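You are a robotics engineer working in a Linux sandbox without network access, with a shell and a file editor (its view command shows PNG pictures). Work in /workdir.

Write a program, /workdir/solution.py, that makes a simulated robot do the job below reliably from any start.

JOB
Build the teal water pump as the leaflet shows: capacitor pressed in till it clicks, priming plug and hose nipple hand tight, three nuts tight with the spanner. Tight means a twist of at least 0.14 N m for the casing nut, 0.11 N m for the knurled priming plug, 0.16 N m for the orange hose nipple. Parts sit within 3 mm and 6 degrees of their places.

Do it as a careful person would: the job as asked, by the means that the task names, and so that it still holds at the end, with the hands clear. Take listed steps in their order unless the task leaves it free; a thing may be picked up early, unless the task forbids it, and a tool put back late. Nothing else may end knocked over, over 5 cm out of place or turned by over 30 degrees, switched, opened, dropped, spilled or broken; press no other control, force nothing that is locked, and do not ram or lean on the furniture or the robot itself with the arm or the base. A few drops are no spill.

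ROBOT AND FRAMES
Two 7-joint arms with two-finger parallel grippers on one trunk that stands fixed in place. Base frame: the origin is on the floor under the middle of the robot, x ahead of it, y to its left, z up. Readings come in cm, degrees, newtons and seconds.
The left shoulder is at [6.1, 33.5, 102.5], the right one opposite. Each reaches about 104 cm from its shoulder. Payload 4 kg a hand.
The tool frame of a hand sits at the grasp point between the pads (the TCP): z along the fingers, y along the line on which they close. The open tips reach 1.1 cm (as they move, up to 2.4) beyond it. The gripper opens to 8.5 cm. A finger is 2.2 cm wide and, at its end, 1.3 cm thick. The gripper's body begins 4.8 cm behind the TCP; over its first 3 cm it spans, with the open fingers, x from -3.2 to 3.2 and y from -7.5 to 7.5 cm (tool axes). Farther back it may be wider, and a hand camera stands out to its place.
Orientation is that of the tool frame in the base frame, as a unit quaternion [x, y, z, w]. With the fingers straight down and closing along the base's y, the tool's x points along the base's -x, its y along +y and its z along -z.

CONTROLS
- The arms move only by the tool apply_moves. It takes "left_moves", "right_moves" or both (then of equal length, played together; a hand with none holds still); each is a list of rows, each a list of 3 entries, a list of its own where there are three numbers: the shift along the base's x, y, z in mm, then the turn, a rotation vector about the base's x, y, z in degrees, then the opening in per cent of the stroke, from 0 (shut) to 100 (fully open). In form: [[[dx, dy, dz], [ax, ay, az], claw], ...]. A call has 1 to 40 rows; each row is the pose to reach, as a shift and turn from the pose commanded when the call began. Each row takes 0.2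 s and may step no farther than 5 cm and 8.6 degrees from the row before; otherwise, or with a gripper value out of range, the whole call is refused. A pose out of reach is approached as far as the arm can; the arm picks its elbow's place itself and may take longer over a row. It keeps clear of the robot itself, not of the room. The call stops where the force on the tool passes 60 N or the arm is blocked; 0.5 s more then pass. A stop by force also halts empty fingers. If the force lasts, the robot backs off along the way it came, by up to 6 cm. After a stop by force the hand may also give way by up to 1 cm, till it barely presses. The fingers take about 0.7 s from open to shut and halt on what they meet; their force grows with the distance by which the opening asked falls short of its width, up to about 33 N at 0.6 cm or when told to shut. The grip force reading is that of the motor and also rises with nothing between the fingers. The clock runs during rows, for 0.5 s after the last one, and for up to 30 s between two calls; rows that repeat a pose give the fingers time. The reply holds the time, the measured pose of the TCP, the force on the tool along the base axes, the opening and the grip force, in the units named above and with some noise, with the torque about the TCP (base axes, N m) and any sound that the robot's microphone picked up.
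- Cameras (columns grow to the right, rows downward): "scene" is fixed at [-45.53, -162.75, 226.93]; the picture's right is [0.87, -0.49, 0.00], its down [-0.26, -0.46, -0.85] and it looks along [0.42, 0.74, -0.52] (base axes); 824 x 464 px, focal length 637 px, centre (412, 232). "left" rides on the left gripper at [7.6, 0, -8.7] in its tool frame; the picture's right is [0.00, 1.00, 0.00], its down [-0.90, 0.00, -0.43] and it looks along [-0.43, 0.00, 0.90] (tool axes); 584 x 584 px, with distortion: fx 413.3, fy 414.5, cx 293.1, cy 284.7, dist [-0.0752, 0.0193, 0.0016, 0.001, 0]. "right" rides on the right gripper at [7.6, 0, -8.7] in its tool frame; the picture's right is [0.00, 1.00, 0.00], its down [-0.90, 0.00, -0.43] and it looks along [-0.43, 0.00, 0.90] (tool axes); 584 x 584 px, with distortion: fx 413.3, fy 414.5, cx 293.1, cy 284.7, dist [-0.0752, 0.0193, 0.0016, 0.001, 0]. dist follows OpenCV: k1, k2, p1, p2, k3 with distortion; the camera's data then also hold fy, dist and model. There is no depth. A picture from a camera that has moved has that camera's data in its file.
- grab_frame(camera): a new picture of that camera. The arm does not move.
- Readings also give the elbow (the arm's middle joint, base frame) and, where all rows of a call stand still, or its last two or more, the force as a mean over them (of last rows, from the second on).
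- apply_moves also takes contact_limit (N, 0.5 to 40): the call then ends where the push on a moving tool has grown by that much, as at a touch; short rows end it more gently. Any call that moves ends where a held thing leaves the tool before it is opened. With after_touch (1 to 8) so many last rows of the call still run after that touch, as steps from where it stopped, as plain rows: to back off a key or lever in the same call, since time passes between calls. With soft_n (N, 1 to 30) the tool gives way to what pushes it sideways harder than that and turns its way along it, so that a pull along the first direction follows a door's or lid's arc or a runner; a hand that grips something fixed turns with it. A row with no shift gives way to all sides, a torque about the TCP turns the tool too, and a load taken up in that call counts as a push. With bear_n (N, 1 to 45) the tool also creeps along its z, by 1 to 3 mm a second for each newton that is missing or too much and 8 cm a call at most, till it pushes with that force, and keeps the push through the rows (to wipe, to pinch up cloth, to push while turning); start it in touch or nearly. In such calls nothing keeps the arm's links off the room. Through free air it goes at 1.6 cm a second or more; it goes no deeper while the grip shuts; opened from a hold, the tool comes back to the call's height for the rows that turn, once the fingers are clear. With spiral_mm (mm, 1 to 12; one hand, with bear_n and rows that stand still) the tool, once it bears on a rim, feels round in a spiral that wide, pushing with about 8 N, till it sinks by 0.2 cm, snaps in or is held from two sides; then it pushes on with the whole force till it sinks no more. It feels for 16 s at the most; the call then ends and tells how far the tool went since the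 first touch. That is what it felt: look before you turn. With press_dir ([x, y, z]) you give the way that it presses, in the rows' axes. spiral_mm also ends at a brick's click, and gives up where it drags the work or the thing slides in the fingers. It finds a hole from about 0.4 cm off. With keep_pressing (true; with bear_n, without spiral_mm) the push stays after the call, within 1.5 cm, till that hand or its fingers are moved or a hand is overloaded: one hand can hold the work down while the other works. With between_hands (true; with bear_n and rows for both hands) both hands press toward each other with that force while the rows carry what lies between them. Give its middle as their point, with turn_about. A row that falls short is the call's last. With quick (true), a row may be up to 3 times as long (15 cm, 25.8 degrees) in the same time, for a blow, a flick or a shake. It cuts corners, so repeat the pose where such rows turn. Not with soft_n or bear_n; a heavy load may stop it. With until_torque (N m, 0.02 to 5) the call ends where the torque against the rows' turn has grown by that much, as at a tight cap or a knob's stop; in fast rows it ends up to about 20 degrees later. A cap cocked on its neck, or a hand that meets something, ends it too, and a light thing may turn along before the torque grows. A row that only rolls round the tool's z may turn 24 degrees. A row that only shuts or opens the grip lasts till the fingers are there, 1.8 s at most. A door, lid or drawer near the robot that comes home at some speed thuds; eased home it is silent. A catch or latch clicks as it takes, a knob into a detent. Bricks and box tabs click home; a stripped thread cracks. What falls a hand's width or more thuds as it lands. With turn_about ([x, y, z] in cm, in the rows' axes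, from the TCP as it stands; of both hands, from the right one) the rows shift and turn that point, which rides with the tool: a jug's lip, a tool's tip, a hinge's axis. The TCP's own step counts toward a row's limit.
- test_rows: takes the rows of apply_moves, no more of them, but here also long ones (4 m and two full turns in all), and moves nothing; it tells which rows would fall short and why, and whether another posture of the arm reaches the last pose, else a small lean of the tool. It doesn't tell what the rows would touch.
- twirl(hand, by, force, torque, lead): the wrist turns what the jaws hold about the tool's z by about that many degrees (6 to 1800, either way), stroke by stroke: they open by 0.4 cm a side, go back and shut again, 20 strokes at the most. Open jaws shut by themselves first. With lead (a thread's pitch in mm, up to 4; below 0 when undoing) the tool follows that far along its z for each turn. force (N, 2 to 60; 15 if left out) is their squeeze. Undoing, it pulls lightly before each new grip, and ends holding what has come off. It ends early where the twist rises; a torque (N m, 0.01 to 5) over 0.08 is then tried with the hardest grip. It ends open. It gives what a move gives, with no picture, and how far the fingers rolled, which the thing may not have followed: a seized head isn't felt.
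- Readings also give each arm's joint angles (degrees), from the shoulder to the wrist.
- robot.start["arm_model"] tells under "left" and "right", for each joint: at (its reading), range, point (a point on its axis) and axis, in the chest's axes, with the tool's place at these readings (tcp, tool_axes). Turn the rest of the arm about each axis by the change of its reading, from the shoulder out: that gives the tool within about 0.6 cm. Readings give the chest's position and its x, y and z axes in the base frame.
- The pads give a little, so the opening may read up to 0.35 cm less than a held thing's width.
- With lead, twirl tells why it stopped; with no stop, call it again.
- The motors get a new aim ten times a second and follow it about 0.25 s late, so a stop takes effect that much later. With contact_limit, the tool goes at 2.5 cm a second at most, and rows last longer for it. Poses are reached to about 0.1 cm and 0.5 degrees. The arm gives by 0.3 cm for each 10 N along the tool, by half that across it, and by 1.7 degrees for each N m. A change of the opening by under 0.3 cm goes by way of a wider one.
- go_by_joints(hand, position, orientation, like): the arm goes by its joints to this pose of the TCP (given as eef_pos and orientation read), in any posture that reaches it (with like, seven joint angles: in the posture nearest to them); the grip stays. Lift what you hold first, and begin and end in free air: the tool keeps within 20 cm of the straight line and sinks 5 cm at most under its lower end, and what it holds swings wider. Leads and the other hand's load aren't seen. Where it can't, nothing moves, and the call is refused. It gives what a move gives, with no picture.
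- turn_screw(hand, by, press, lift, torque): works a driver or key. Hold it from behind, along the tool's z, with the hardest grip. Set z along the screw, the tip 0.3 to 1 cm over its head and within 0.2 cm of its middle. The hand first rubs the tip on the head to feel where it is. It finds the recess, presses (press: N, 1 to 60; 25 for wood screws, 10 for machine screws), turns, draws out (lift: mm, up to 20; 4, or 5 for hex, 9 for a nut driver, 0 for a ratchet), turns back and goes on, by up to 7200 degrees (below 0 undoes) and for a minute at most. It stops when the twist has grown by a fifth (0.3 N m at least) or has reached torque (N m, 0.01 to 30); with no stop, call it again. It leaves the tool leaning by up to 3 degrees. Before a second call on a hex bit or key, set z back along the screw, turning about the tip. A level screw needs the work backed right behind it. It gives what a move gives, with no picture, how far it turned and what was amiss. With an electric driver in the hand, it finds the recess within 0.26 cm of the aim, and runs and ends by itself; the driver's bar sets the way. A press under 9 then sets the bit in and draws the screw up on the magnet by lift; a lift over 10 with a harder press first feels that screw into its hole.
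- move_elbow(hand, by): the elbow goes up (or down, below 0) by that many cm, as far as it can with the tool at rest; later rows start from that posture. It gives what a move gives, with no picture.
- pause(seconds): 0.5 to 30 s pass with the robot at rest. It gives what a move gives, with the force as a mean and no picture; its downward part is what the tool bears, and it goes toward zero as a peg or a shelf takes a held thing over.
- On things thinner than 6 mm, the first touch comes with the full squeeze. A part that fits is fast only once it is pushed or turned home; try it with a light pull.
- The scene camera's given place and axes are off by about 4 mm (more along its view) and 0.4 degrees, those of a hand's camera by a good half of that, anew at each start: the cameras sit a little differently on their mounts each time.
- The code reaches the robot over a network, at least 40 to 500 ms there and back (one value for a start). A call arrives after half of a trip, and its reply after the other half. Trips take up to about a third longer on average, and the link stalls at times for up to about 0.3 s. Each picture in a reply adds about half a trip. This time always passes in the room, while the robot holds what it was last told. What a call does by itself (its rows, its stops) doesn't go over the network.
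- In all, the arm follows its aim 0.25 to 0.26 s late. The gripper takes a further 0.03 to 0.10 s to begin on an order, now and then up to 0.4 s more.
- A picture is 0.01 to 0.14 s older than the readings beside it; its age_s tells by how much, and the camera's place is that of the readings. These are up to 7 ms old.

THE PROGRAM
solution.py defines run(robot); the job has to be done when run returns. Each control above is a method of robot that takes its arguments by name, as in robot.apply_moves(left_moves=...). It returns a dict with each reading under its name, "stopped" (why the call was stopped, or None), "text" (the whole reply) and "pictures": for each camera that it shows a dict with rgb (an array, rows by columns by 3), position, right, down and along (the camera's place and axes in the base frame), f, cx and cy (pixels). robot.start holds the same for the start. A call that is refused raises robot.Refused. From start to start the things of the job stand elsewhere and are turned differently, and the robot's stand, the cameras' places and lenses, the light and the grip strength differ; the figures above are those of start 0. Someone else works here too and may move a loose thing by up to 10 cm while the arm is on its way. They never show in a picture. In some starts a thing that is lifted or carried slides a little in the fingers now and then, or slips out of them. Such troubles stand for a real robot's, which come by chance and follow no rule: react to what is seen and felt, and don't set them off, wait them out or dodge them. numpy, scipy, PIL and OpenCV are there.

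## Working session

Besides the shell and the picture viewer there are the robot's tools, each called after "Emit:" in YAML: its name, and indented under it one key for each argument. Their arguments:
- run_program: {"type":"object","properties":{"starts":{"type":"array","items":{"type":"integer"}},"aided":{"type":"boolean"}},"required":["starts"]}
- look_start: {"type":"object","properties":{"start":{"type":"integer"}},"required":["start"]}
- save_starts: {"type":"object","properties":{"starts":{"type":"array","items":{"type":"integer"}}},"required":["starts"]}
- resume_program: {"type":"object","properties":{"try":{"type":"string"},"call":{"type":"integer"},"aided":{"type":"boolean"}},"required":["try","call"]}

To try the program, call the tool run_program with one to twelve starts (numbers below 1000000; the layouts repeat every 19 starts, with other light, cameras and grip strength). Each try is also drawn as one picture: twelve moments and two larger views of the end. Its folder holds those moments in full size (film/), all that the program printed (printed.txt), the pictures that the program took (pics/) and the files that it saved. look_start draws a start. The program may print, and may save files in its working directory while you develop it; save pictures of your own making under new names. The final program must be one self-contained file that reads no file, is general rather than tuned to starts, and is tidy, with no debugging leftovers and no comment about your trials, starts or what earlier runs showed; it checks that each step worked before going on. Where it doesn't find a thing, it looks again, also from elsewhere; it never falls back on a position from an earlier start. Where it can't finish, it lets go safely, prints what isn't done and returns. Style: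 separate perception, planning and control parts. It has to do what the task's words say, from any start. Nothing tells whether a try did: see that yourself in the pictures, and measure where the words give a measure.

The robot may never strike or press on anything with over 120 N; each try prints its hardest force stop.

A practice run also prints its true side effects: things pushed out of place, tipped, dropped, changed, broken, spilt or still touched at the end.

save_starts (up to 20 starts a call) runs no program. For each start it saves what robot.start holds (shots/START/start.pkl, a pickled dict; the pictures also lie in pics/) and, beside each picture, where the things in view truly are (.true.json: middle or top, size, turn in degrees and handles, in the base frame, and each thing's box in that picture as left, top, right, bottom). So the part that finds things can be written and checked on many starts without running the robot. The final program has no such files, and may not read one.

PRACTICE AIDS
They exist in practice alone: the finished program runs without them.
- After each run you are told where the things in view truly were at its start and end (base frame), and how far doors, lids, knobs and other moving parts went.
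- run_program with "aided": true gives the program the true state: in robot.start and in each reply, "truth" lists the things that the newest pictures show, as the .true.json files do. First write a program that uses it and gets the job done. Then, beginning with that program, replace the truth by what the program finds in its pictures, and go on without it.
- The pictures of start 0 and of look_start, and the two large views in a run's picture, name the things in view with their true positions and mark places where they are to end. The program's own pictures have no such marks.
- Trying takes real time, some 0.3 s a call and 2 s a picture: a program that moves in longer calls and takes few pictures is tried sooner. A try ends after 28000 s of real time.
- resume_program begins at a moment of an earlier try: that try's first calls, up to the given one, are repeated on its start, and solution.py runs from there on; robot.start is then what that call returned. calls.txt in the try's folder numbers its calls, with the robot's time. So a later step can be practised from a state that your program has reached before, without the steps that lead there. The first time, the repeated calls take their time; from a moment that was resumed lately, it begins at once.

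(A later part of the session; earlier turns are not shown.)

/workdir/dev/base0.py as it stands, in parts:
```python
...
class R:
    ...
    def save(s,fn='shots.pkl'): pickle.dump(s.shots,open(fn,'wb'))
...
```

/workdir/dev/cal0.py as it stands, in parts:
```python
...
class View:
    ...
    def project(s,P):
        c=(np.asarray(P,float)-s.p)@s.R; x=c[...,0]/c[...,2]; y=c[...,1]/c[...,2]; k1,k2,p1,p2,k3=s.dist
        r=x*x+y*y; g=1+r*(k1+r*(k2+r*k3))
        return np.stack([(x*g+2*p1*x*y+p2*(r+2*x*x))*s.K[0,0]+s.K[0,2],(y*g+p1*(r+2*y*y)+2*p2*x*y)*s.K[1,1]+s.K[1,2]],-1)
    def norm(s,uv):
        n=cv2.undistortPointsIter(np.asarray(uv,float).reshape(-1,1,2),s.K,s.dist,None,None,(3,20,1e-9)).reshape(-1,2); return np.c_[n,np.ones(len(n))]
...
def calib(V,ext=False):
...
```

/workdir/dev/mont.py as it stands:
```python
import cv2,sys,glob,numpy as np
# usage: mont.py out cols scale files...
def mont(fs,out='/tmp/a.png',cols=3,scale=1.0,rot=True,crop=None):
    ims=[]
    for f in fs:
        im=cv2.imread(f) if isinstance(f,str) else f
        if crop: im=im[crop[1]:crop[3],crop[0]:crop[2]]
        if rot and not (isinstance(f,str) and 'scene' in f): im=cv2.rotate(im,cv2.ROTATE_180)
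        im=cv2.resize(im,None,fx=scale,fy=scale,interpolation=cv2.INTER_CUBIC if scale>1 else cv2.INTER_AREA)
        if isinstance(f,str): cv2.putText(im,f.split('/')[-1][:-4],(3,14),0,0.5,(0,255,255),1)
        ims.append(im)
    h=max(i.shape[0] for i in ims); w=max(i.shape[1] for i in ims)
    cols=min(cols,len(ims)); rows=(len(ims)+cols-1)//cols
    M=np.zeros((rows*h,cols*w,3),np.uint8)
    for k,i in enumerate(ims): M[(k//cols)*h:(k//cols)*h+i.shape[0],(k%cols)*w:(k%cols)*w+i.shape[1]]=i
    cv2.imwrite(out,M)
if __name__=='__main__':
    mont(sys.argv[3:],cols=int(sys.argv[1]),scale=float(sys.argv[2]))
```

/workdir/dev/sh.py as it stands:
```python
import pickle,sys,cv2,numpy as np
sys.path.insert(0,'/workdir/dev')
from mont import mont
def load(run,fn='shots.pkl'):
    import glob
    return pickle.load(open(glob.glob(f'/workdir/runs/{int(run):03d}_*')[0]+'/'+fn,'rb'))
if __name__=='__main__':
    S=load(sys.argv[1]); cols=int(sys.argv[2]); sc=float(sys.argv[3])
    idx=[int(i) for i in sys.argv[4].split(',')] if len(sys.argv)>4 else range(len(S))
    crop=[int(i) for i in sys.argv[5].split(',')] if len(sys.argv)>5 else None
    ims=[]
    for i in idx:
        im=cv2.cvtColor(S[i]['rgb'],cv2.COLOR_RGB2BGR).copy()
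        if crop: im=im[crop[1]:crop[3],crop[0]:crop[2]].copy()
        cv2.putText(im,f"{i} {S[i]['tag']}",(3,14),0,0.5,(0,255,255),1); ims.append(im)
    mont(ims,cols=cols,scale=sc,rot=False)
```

```bash
cd /workdir; head -3 runs/005_start0/printed.txt; cat > /tmp/c.py <<'E'
import sys; sys.path.insert(0,'/workdir/dev')
from cal0 import *
S=load(5); V=[View(p) for p in S]
print([ (i,p['tag']) for i,p in enumerate(S)])
calib(V[:6]); calib(V[:4]); calib(V[:8]); m=calib(V[:10]+V[12:28]);calib(V[:10]+V[12:28],True); np.save('/workdir/dev/m0.npy',m)
for p,v in list(zip(S,V))[:6]:
    Rt=Rot.from_quat(p['quat']).as_matrix(); print((Rt.T@(v.p0-p['tcp'])).round(3),Rot.from_matrix(Rt.T@v.R0).as_rotvec(degrees=True).round(2))
E
python3 /tmp/c.py;  python3 dev/sh.py 5 3 1 9,10,11,13,14,17
```

```text
home t11.6 at [ 55.    32.98 106.02]  F[1.2, 0.6, -0.3] T[0.02, -0.03, -0.01] w8.54 g0.1 q[0, 25, 1, 71, 0, 83, 0]  
move t12.9 at [59.98 29.94 99.86] err [-0.02 -0.06 -0.14] 0.23 F[0.2, 0.1, -0.2] T[-0.03, -0.04, 0.01] w8.54 g0.0 q[3, 33, 1, 68, 0, 78, -2]  
p t14.0 at [60.   29.95 99.95]  F[-0.3, -0.6, -0.3] T[0.04, -0.04, -0.03] w8.54 g0.1 q[3, 33, 1, 68, 0, 77, -2]  
[(0, 'cal'), (1, 'cal'), (2, 'cal'), (3, 'cal'), (4, 'cal'), (5, 'cal'), (6, 'ov'), (7, 'ov'), (8, 'hous'), (9, 'hous'), (10, 'hous'), (11, 'hous'), (12, 'shield'), (13, 'shield'), (14, 'rotor'), (15, 'rotor'), (16, 'gasket'), (17, 'gasket'), (18, 'bs'), (19, 'bs'), (20, 'imp'), (21, 'imp'), (22, 'sp'), (23, 'sp'), (24, 'nut'), (25, 'nut'), (26, 'fit'), (27, 'fit'), (28, 'cap'), (29, 'cas'), (30, 'cas')]
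1451 540 rms 0.378 t [ 0.407  0.068 -3.02 ] r [-0.205  0.027 -0.138] [] sd [0.025 0.011 1.59 ]
757 331 rms 0.387 t [  0.818   0.213 -29.036] r [-0.192 -0.079  0.399] [] sd [0.145 0.053 9.007]
2344 751 rms 0.39 t [ 0.418  0.067 -0.067] r [-0.196 -0.037  0.124] [] sd [0.008 0.008 0.025]
16964 2961 rms 0.393 t [ 0.434  0.068 -0.02 ] r [-0.191 -0.053  0.095] [] sd [0.004 0.004 0.004]
16964 2970 rms 0.394 t [ 0.413  0.072 -0.022] r [-0.22  -0.13   0.085] [ 0.83 -0.27] sd [0.004 0.005 0.004]
[ 7.597 -0.04  -8.734] [-20.03 -19.95  88.32]
[ 7.568  0.    -8.725] [-20.04 -19.97  88.39]
[ 7.621 -0.025 -8.704] [-20.05 -19.96  88.26]
[ 7.552 -0.047 -8.751] [-20.01 -19.83  88.41]
[ 7.574  0.04  -8.745] [-19.93 -20.08  88.38]
[ 7.477  0.024 -8.753] [-19.79 -19.89  88.37]
```

View /tmp/a.png

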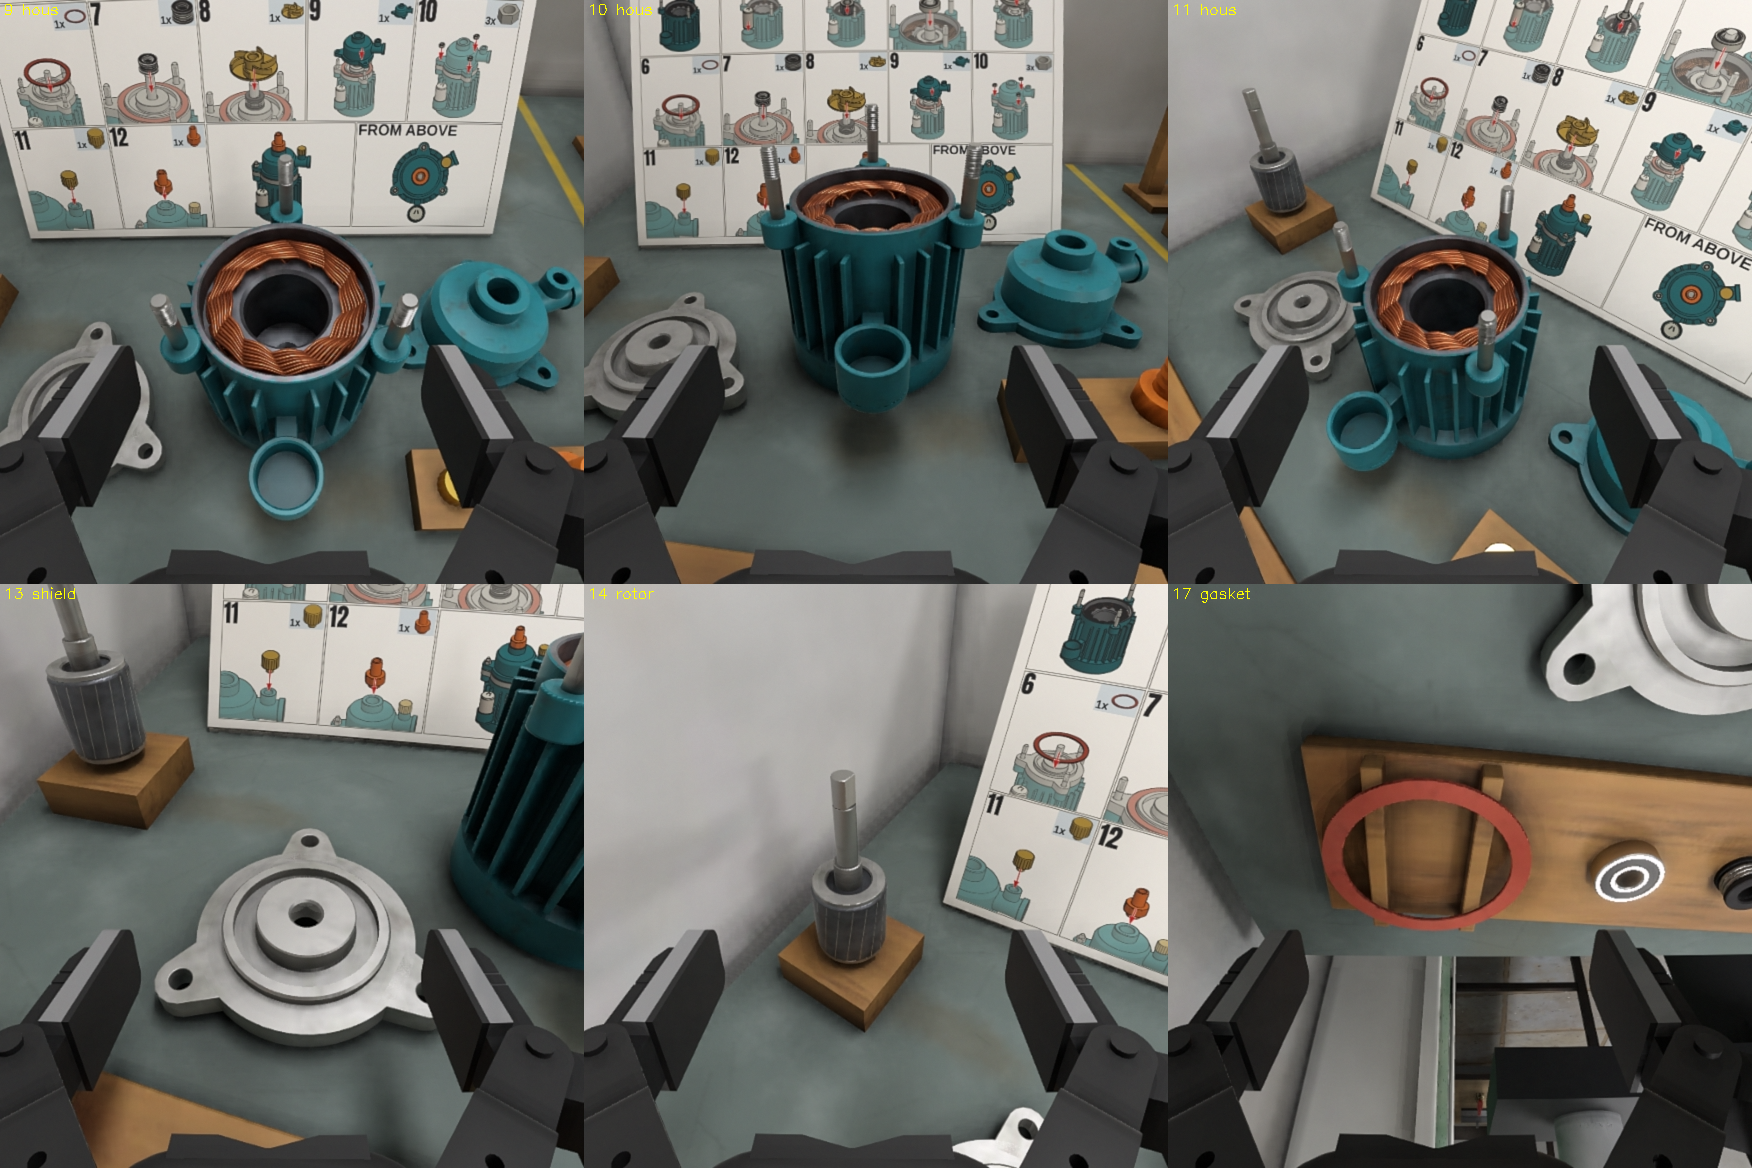

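```bash
cd /workdir; cat > /tmp/c.py <<'E'
import sys; sys.path.insert(0,'/workdir/dev')
from cal0 import *
S=load(5); V=[View(p) for p in S]
Rt=Rot.from_quat([p['quat'] for p in S]); Pt=np.array([p['tcp'] for p in S]); Rc=Rot.from_matrix([v.R0 for v in V]); Pc=np.array([v.p0 for v in V])
Rm=(Rt.inv()*Rc).mean(); pm=Rt.inv().apply(Pc-Pt).mean(0); print(pm,Rm.as_matrix())
er=(Rc*Rm.inv()*Rt.inv()).as_rotvec(degrees=True); ep=Pc-(Rc*Rm.inv()).apply(pm)-Pt
for i in range(0,len(S),2): print(i,er[i].round(2),ep[i].round(2),np.array(S[i]['quat']))
print(er.std(0),ep.std(0))
# alternative poses from tcp
sel=list(range(10))+list(range(12,28))
for name,R,P in (('tcp',Rt*Rm,Pt+Rt.apply(pm)),('tcppos,camrot',Rc,Pt+(Rc*Rm.inv()).apply(pm))):
    W=[View(p) for p in S]
    for i,w in enumerate(W): w.R0=R[i].as_matrix(); w.p0=P[i]
    print(name); calib([W[i] for i in sel])
E
python3 /tmp/c.py
```

```text
[ 7.58612959 -0.02359494 -8.72372815] [[ 1.12957240e-03 -9.02408953e-01 -4.30879108e-01]
 [ 9.99999218e-01  7.87955070e-04  9.71302154e-04]
 [-5.36998381e-04 -4.30879869e-01  9.02409137e-01]]
0 [-0.01 -0.03 -0.  ] [0.01 0.01 0.01] [ 0.977  0.     0.214 -0.001]
2 [ 0.   -0.01  0.05] [ 0.02  0.04 -0.01] [ 0.813  0.568  0.105 -0.076]
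4 [-0.08  0.09 -0.09] [0.03 0.02 0.02] [ 0.344  0.939 -0.001  0.   ]
6 [-0.   -0.02 -0.02] [ 0.01  0.01 -0.  ] [ 0.976 -0.002  0.218 -0.001]
8 [0.02 0.05 0.01] [-0.01  0.02  0.01] [0.976 0.001 0.216 0.   ]
10 [-0.01  0.07  0.09] [ 0.04 -0.    0.02] [ 0.766  0.     0.643 -0.001]
12 [-0.    0.04 -0.05] [-0.01  0.02 -0.  ] [ 0.972  0.086  0.216 -0.018]
14 [-0.02  0.15  0.03] [0.01 0.02 0.02] [ 0.765  0.207  0.589 -0.158]
16 [0.02 0.   0.03] [ 0.02 -0.01  0.01] [ 0.977 -0.001  0.215 -0.001]
18 [ 0.01 -0.01  0.07] [-0.    0.01  0.02] [ 0.976 -0.002  0.217  0.001]
20 [-0.04  0.01  0.04] [-0.01  0.01 -0.02] [ 0.976  0.     0.216 -0.002]
22 [-0.07 -0.07  0.02] [0.01 0.   0.03] [ 0.977  0.     0.215 -0.002]
24 [-0.05  0.04 -0.04] [ 0.02 -0.01 -0.01] [ 0.976  0.001  0.216 -0.002]
26 [ 0.05 -0.02 -0.02] [-0.02  0.02  0.01] [0.976 0.    0.216 0.001]
28 [-0.06  0.01  0.08] [ 0.   -0.01 -0.02] [ 0.961 -0.168  0.216  0.037]
30 [-0.05  0.01  0.2 ] [0.   0.   0.02] [ 0.78  -0.125  0.609  0.067]
[0.05688888 0.04988526 0.05840882] [0.01940257 0.01846524 0.01846273]
tcp
16964 2935 rms 0.416 t [ 0.422  0.086 -0.014] r [-0.123 -0.066  0.156] [] sd [0.004 0.004 0.004]
tcppos,camrot
16964 2974 rms 0.398 t [0.454 0.086 0.013] r [-0.165 -0.063  0.099] [] sd [0.004 0.004 0.004]
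```

```bash
cd /workdir; cat > dev/meas.py <<'E'
import sys; sys.path.insert(0,'/workdir/dev')
from cal0 import *
from scipy.ndimage import map_coordinates, maximum_filter
from scipy.optimize import minimize
from mont import mont
M0=np.load('/workdir/dev/m0.npy')
def views(run,m=M0):
    V=[View(p,m) for p in load(run)]
    for v in V:
        g=cv2.GaussianBlur(np.sqrt(v.rgb.astype(np.float32)/255),(0,0),0.7); v.g=g
        v.gx=cv2.Sobel(g,cv2.CV_32F,1,0)/8; v.gy=cv2.Sobel(g,cv2.CV_32F,0,1)/8
    return V
def samp(im,uv):
    sh=uv.shape[:-1]; u=uv.reshape(-1,sh[-1],2).astype(np.float32)
    return cv2.remap(im,u[...,0],u[...,1],cv2.INTER_CUBIC).reshape(*sh,-1)
A=np.linspace(0,2*np.pi,120,endpoint=False); U=np.c_[np.cos(A),np.sin(A),0*A]; T=np.c_[-np.sin(A),np.cos(A),0*A]
def cscore(v,c,r):
    c=np.asarray(c,float); r=np.asarray(r,float)
    P=c[...,None,:]+r[...,None,None]*U; uv=v.project(P); t=v.project(P+0.01*T)-uv; t/=np.linalg.norm(t,axis=-1,keepdims=True)
    gx=samp(v.gx,uv);gy=samp(v.gy,uv)
    n=np.linalg.norm(gx*t[...,1:]-gy*t[...,:1],axis=-1); a=np.linalg.norm(gx*t[...,:1]+gy*t[...,1:],axis=-1)
    return np.sqrt(np.maximum(n-2*a,0)).mean(-1)
def fit(V,x,y,z,r,fix=()):
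    p0=np.array([x,y,z,r],float); fr=[i for i in range(4) if i not in fix]
    def f(d):
        p=p0.copy(); p[fr]+=d; return -sum(cscore(v,p[:3],p[3]) for v in V)
    best=min((minimize(f,np.random.default_rng(k).normal(0,.05*(k>0),len(fr)),method='Nelder-Mead',options=dict(initial_simplex=np.random.default_rng(k).normal(0,.06,(len(fr)+1,len(fr))),xatol=.002)) for k in range(5)),key=lambda r:r.fun)
    p=p0.copy(); p[fr]+=best.x; return p.round(3),round(-best.fun/len(V),3)
def axis(v,x,y,z,rs,span=0.6):
    g=np.arange(-span,span+.01,0.04); best=[]
    rs=np.arange(rs[0],rs[1],0.04)
    for dx in g:
        c=np.stack([x+dx+0*g,y+g,z+0*g],-1); s=cscore(v,c[:,None,:]+0*rs[None,:,None],rs[None,:]+0*g[:,None]); best.append((np.sort(s,1)[:,-4:]).sum(1))
    i,j=np.unravel_index(np.argmax(best),(len(g),len(g))); return round(x+g[i],2),round(y+g[j],2)
def profile(V,x,y,zr,rr,n=14):
    zs=np.arange(*zr,0.03); rs=np.arange(*rr,0.02); M=[]
    for v in V:
        M.append(np.array([cscore(v,np.array([x,y,z])+0*rs[:,None],rs) for z in zs]))
    m=np.exp(np.log(np.array(M)+0.01).mean(0)); pk=np.argwhere((m==maximum_filter(m,7)))
    pk=sorted(pk,key=lambda k:-m[tuple(k)])[:n]
    print('  '.join(f"(r{rs[j]:.2f} z{zs[i]:.2f} s{m[i,j]*100:.0f})" for i,j in sorted(pk,key=lambda k:k[1])))
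    return [(rs[j],zs[i]) for i,j in pk]
def side(v,x,y,zr,R,ppc=45,circles=()):
    d=np.array([x,y])-v.p[:2]; d/=np.linalg.norm(d); e=np.array([d[1],-d[0],0])
    a=np.arange(-R,R,1/ppc); z=np.arange(zr[1],zr[0],-1/ppc)
    P=np.array([x,y,0])+a[None,:,None]*e+z[:,None,None]*[0,0,1]; uv=v.project(P).astype(np.float32)
    im=cv2.remap(cv2.cvtColor(v.rgb,cv2.COLOR_RGB2BGR),uv[...,0],uv[...,1],cv2.INTER_CUBIC); o=im.copy()
    for k in range(int(np.ceil(zr[0])),int(zr[1])+1):
        r=int((zr[1]-k)*ppc); cv2.line(o,(0,r),(o.shape[1],r),(0,255,255),1); cv2.putText(im,str(k),(0,r),0,.4,(0,255,255)); cv2.putText(o,str(k),(0,r),0,.4,(0,255,255))
    for k in range(-int(R),int(R)+1): c=int((k+R)*ppc); cv2.line(o,(c,0),(c,o.shape[0]),(0,0,255) if k==0 else (0,255,255),1)
    return cv2.addWeighted(im,.7,o,.3,0)
def top(v,x,y,z,R,ppc=45,yaw=0):
    a=np.arange(R,-R,-1/ppc); c,s=np.cos(np.radians(yaw)),np.sin(np.radians(yaw))
    P=np.array([x,y,z])+a[:,None,None]*[c,s,0]+a[None,:,None]*[-s,c,0]; uv=v.project(P).astype(np.float32)
    im=cv2.remap(cv2.cvtColor(v.rgb,cv2.COLOR_RGB2BGR),uv[...,0],uv[...,1],cv2.INTER_CUBIC); o=im.copy()
    for k in range(-int(R),int(R)+1):
        c=int((k+R)*ppc); col=(0,0,255) if k==0 else (0,255,255); cv2.line(o,(c,0),(c,o.shape[0]),col,1); cv2.line(o,(0,c),(o.shape[0],c),col,1)
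    return cv2.addWeighted(im,.75,o,.25,0)
E
cat > /tmp/c.py <<'E'
import sys; sys.path.insert(0,'/workdir/dev')
from meas import *
V=views(5)
for name,vi,x,y,z,rr,zr in [('hous',[8,9,10,11],76.8,29.9,85,(0.4,5.4),(74,87)),('shield',[12,13,7],72.6,43.8,76,(0.4,5),(74,77)),('gasket',[16,17],58.3,52.1,76.2,(3,4.8),(75.5,77)),
    ('bear',[18,19],57.4,43,76,(0.3,1.9),(75,76.6)),('seal',[18,19],56.8,37,76.4,(0.3,1.5),(75,77)),('imp',[20,21],56.1,30,76,(0.3,3.2),(75,77)),
    ('plug',[26,27,6],68.5,19.9,77.2,(0.5,1.5),(75.5,77.8)),('nip',[26,27,6],68.5,13.5,78,(0.3,2),(75.5,80)),('cap',[26,27,28],68.5,6.2,81.3,(1,1.8),(80,82)),('rotor',[14,15,13],80.2,56.5,83,(0.4,2.4),(76,89.5))]:
    if name in('hous','shield'): x,y=axis(V[vi[0]],x,y,z,(0.5,5))
    print(name,x,y); c=profile([V[i] for i in vi],x,y,zr,rr,n=12 if name in('hous','shield','rotor') else 6)
    print('   ',fit([V[i] for i in vi],x,y,c[0][1],c[0][0]))
E
python3 /tmp/c.py
```

```text
hous 76.28 29.82
(r2.10 z83.54 s21)  (r2.32 z83.42 s19)  (r2.54 z83.72 s19)  (r2.64 z84.32 s21)  (r3.74 z84.50 s20)  (r3.86 z84.44 s21)  (r4.04 z84.32 s22)  (r4.22 z84.23 s23)  (r4.26 z85.01 s28)  (r4.38 z83.99 s18)  (r4.46 z83.57 s18)  (r4.48 z84.89 s28)
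    (array([76.07 , 29.88 , 85.076,  4.338]), np.float64(0.378))
shield 73.04 43.68
(r0.66 z76.40 s27)  (r0.66 z75.80 s24)  (r0.66 z76.97 s23)  (r0.70 z75.02 s24)  (r0.70 z76.82 s22)  (r0.72 z74.48 s21)  (r0.74 z75.44 s17)  (r0.76 z76.07 s22)  (r0.84 z74.12 s21)  (r1.98 z76.94 s18)  (r3.48 z74.00 s17)  (r4.74 z75.44 s17)
    (array([73.071, 43.666, 76.394,  0.683]), np.float64(0.351))
gasket 58.3 52.1
(r3.28 z75.62 s8)  (r3.52 z76.94 s14)  (r3.66 z76.22 s30)  (r4.24 z76.97 s11)  (r4.48 z76.22 s23)  (r4.66 z75.50 s12)
    (array([58.282, 52.089, 76.206,  3.655]), np.float64(0.296))
bear 57.4 43
(r0.60 z75.93 s29)  (r0.76 z76.38 s18)  (r0.86 z75.90 s30)  (r0.86 z76.02 s30)  (r1.36 z75.87 s31)  (r1.56 z75.90 s28)
    (array([57.402, 42.973, 75.875,  1.357]), np.float64(0.328))
seal 56.8 37
(r0.62 z76.38 s29)  (r1.20 z76.41 s29)  (r1.20 z75.09 s19)  (r1.22 z75.57 s18)  (r1.24 z76.26 s27)  (r1.26 z75.87 s17)
    (array([56.814, 36.993, 76.374,  0.61 ]), np.float64(0.289))
imp 56.1 30
(r0.62 z76.41 s29)  (r0.70 z76.53 s28)  (r0.70 z76.77 s17)  (r0.72 z76.17 s20)  (r1.06 z76.41 s23)  (r2.88 z75.18 s27)
    (array([56.117, 29.989, 76.523,  0.699]), np.float64(0.295))
plug 68.5 19.9
(r1.00 z77.15 s33)  (r1.08 z76.61 s16)  (r1.10 z75.89 s17)  (r1.34 z77.48 s7)  (r1.40 z77.33 s7)  (r1.48 z77.63 s6)
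    (array([68.484, 19.882, 77.186,  0.996]), np.float64(0.344))
nip 68.5 13.5
(r0.58 z79.61 s53)  (r0.58 z78.62 s24)  (r0.82 z79.61 s32)  (r0.96 z77.18 s19)  (r1.60 z77.18 s26)  (r1.68 z75.95 s19)
    (array([68.479, 13.491, 79.616,  0.573]), np.float64(0.535))
cap 68.5 6.2
(r1.02 z80.00 s5)  (r1.50 z81.47 s36)  (r1.54 z80.69 s15)  (r1.54 z80.15 s12)  (r1.56 z80.39 s11)  (r1.76 z80.00 s8)
    (array([68.475,  6.2  , 81.495,  1.496]), np.float64(0.363))
rotor 80.2 56.5
(r0.60 z81.67 s13)  (r0.62 z81.88 s14)  (r0.70 z83.77 s16)  (r0.82 z83.71 s14)  (r0.86 z81.97 s13)  (r0.86 z82.27 s13)  (r1.36 z82.45 s27)  (r1.40 z81.67 s14)  (r2.10 z82.39 s23)  (r2.10 z82.18 s18)  (r2.14 z82.06 s17)  (r2.20 z77.41 s13)
    (array([80.161, 56.417, 82.471,  1.336]), np.float64(0.293))
```

```bash
cd /workdir; cat > /tmp/c.py <<'E'
import sys; sys.path.insert(0,'/workdir/dev')
from meas import *
V=views(5)
H=[V[i] for i in (8,9,10,11)]
print(fit(H,76.07,29.88,85.05,4.34),fit(H,76.07,29.88,85.05,4.6),fit(H,76.07,29.88,83.3,2.35))
profile(H,76.07,29.88,(74,87),(0.4,5.4),12)
print('cup',fit(H,68.6,29.9,80,1.6),fit(H,68.6,29.9,80,1.85))
print('shield'); W=[V[i] for i in (12,13,7)]; profile(W,73.07,43.67,(74,77),(0.4,5),12); print(fit(W,73.07,43.67,76.6,2.0))
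print('casing'); C=[V[i] for i in (29,30,6,9,10)]
print(fit(C,79.4,15.6,80.2,1.0),fit(C,79.4,15.6,80.2,1.6))
mont([top(V[8],76.07,29.88,85,8,35),side(V[10],76.07,29.88,(73,90),8,33),side(V[14],80.17,56.45,(74,90),8,35),top(V[12],73.07,43.67,75.3,8,35),side(V[13],73.07,43.67,(70,80),7,40),top(V[29],80,15,75,8,35)],rot=False)
E
python3 /tmp/c.py
```

```text
(array([76.072, 29.879, 85.073,  4.339]), np.float64(0.378)) (array([76.07 , 29.879, 85.073,  4.339]), np.float64(0.378)) (array([76.05 , 29.894, 83.606,  2.237]), np.float64(0.286))
(r2.24 z83.60 s29)  (r2.42 z83.84 s25)  (r2.72 z84.44 s24)  (r3.90 z84.53 s23)  (r4.08 z84.35 s26)  (r4.08 z85.31 s24)  (r4.18 z84.77 s19)  (r4.22 z84.29 s23)  (r4.28 z84.08 s22)  (r4.34 z85.07 s39)  (r4.36 z83.72 s18)  (r4.66 z85.13 s28)
cup (array([68.458, 29.823, 80.488,  1.533]), np.float64(0.317)) (array([68.405, 29.819, 80.532,  1.556]), np.float64(0.317))
shield
(r0.66 z76.37 s27)  (r0.66 z76.94 s22)  (r0.68 z75.80 s24)  (r0.70 z74.99 s25)  (r0.70 z76.79 s22)  (r0.72 z74.45 s22)  (r0.72 z75.41 s17)  (r0.84 z74.09 s21)  (r2.00 z76.79 s17)  (r2.30 z74.00 s16)  (r3.48 z74.00 s17)  (r4.76 z75.38 s17)
(array([73.047, 43.693, 76.701,  2.009]), np.float64(0.221))
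casing
(array([79.595, 15.753, 80.111,  1.046]), np.float64(0.435)) (array([79.583, 15.751, 80.081,  1.745]), np.float64(0.243))
```

View /tmp/a.png

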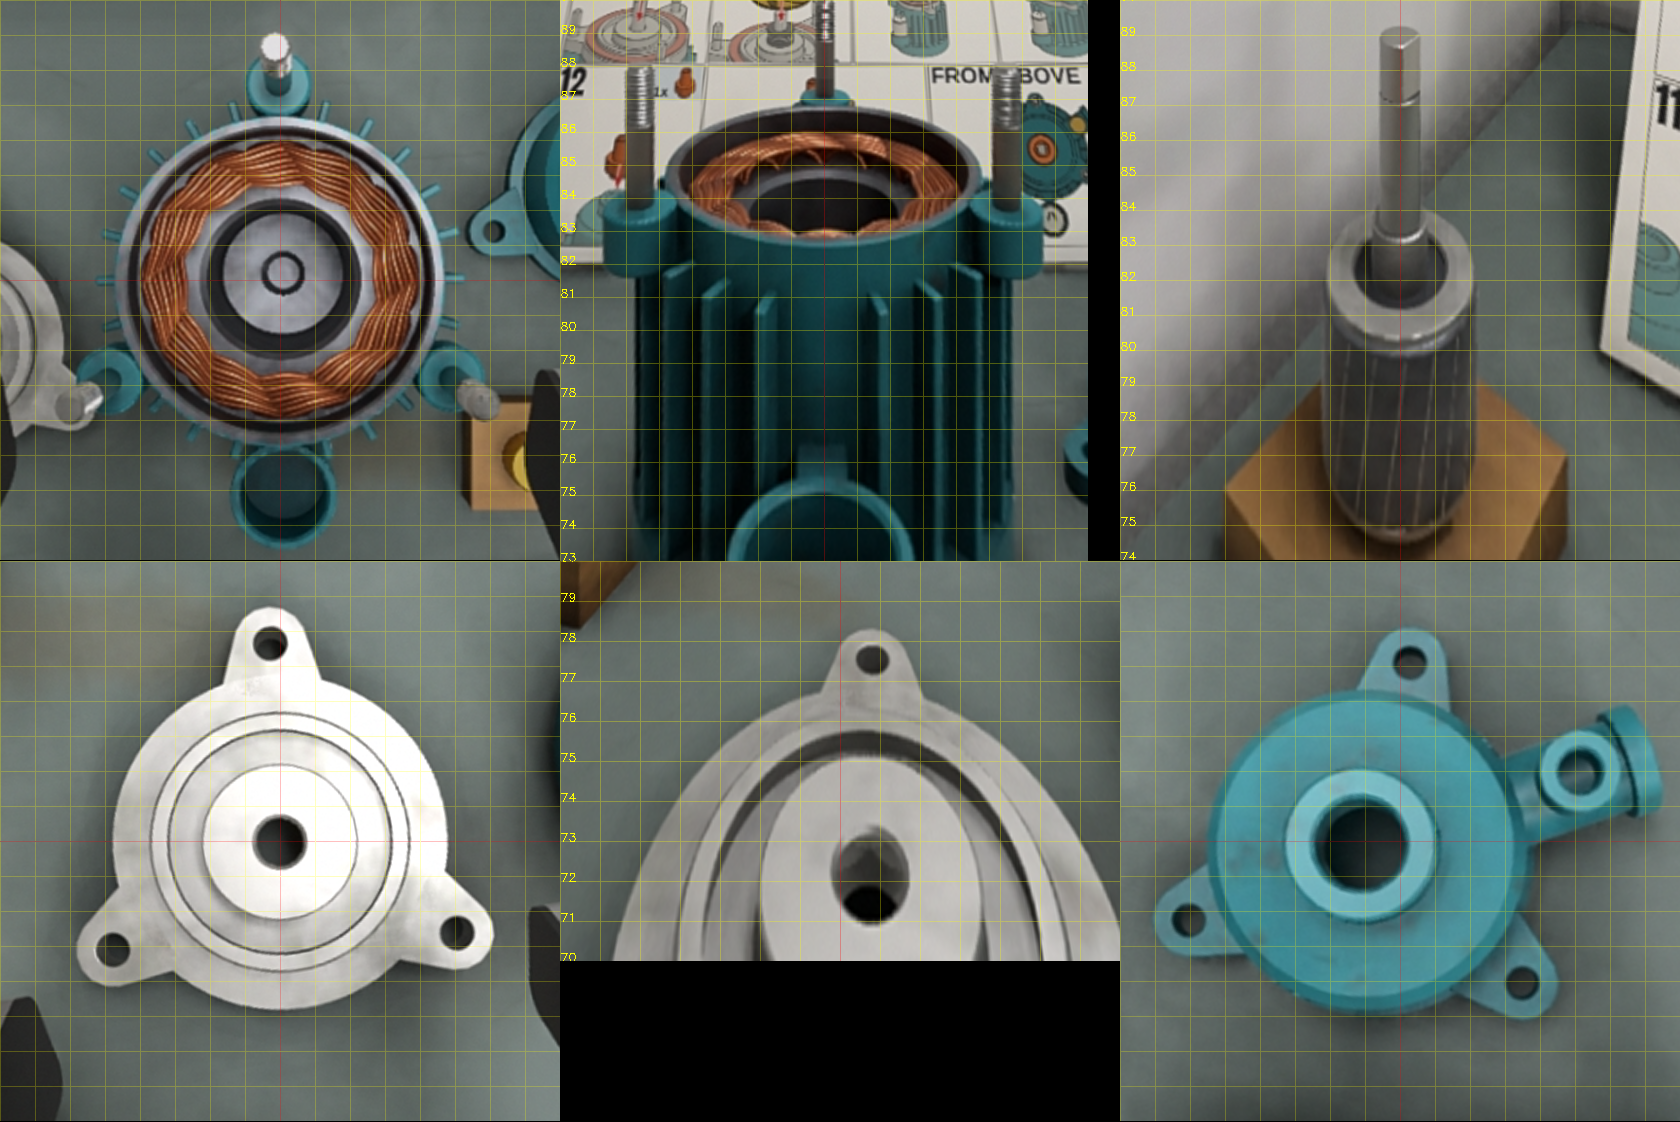

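```bash
cd /workdir; cat > /tmp/c.py <<'E'
import sys; sys.path.insert(0,'/workdir/dev')
from meas import *
V=views(5); V4=views(4)
p=V[13].at([[305,331]],76.6)[0]; print(p); x,y=axis(V[13],p[0],p[1],76.6,(0.5,2.5),0.3); print(x,y, fit([V[13]],x,y,76.6,2.05,fix=(2,)))
W=[V4[i] for i in (12,13,14,7,0,9)]; profile(W,73.07,43.67,(74,77),(0.4,5),14)
C=[V[i] for i in (29,6,9,10,11,8)]
print('casing'); profile(C,79.59,15.75,(74,81),(0.8,5),12)
for a in (-11,109,229):
    print('cas hole',fit([V[29],V[6],V[9]],79.59+5.7*np.cos(np.radians(a)),15.75+5.7*np.sin(np.radians(a)),74.7,0.48),'sh hole',fit(W,73.07+5.7*np.cos(np.radians(a+14)),43.67+5.7*np.sin(np.radians(a+14)),75.2,0.48))
print('plughole',fit(C,81.4,10.9,79.2,0.55),fit(C,81.4,10.9,79.2,0.95))
H=[V[i] for i in (8,9,10,11)]
for a in (0,120,240):
    c,s=np.cos(np.radians(a)),np.sin(np.radians(a))
    print('stud',fit(H,76.07+5.7*c,29.88+5.7*s,88.9,0.33),fit(H,76.07+5.7*c,29.88+5.7*s,85,0.9))
profile(H,68.43,29.85,(77,81),(1,2.2),6)
mont([side(V[13],x,y,(73,80),6,45),side(V[10],79.59,15.75,(72,82),7,40),side(V[27],68.5,13.5,(74,83),9,30),top(V[20],56.1,30,76.4,3.5,80,-6),side(V[21],56.1,30,(73,79),3.5,80),top(V[22],55.3,9.4,76,9.3,30,-2),side(V[10],68.43,29.85,(75,83),4,50),top(V[15],80.17,56.45,89,2,100),top(V[24],61.5,15.3,75.8,2,100,8)],rot=False)
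E
python3 /tmp/c.py
```

```text
[69.68974544 42.52400946 76.6       ]
69.75 42.5 (array([69.804, 42.513, 76.6  ,  2.047]), np.float64(0.331))
(r0.70 z75.38 s22)  (r0.72 z76.67 s34)  (r2.02 z76.58 s26)  (r2.24 z76.07 s19)  (r3.02 z75.71 s19)  (r3.12 z76.07 s27)  (r3.26 z75.26 s24)  (r3.48 z76.04 s26)  (r3.56 z75.35 s24)  (r3.58 z76.31 s19)  (r3.66 z75.80 s22)  (r3.72 z74.63 s19)  (r3.78 z74.90 s19)  (r4.70 z75.62 s30)
casing
(r1.02 z78.26 s9)  (r1.04 z80.12 s34)  (r1.66 z79.40 s9)  (r1.76 z80.09 s20)  (r1.80 z78.77 s16)  (r3.70 z78.38 s19)  (r3.96 z74.42 s10)  (r4.10 z77.81 s18)  (r4.10 z74.99 s12)  (r4.40 z74.00 s9)  (r4.60 z74.87 s12)  (r4.66 z74.15 s10)
cas hole (array([85.093, 14.72 , 75.043,  0.476]), np.float64(0.204)) sh hole (array([78.652, 43.942, 75.578,  0.464]), np.float64(0.49))
cas hole (array([77.741, 21.032, 74.99 ,  0.475]), np.float64(0.341)) sh hole (array([70.025, 48.363, 75.577,  0.462]), np.float64(0.451))
cas hole (array([75.944, 11.498, 74.98 ,  0.466]), np.float64(0.412)) sh hole (array([70.51 , 38.686, 75.603,  0.468]), np.float64(0.535))
plughole (array([81.436, 10.474, 78.945,  0.525]), np.float64(0.352)) (array([81.431, 10.477, 78.948,  0.525]), np.float64(0.352))
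stud (array([81.674, 29.943, 88.885,  0.291]), np.float64(0.233)) (array([81.637, 29.916, 85.161,  0.891]), np.float64(0.186))
stud (array([73.264, 34.741, 88.854,  0.3  ]), np.float64(0.166)) (array([73.203, 34.728, 85.129,  0.93 ]), np.float64(0.177))
stud (array([73.309, 25.014, 88.879,  0.295]), np.float64(0.241)) (array([73.237, 25.013, 85.137,  0.897]), np.float64(0.181))
(r1.48 z78.59 s16)  (r1.56 z80.48 s31)  (r1.72 z77.93 s14)  (r1.82 z80.60 s28)  (r1.86 z78.11 s13)  (r1.88 z79.01 s11)
```

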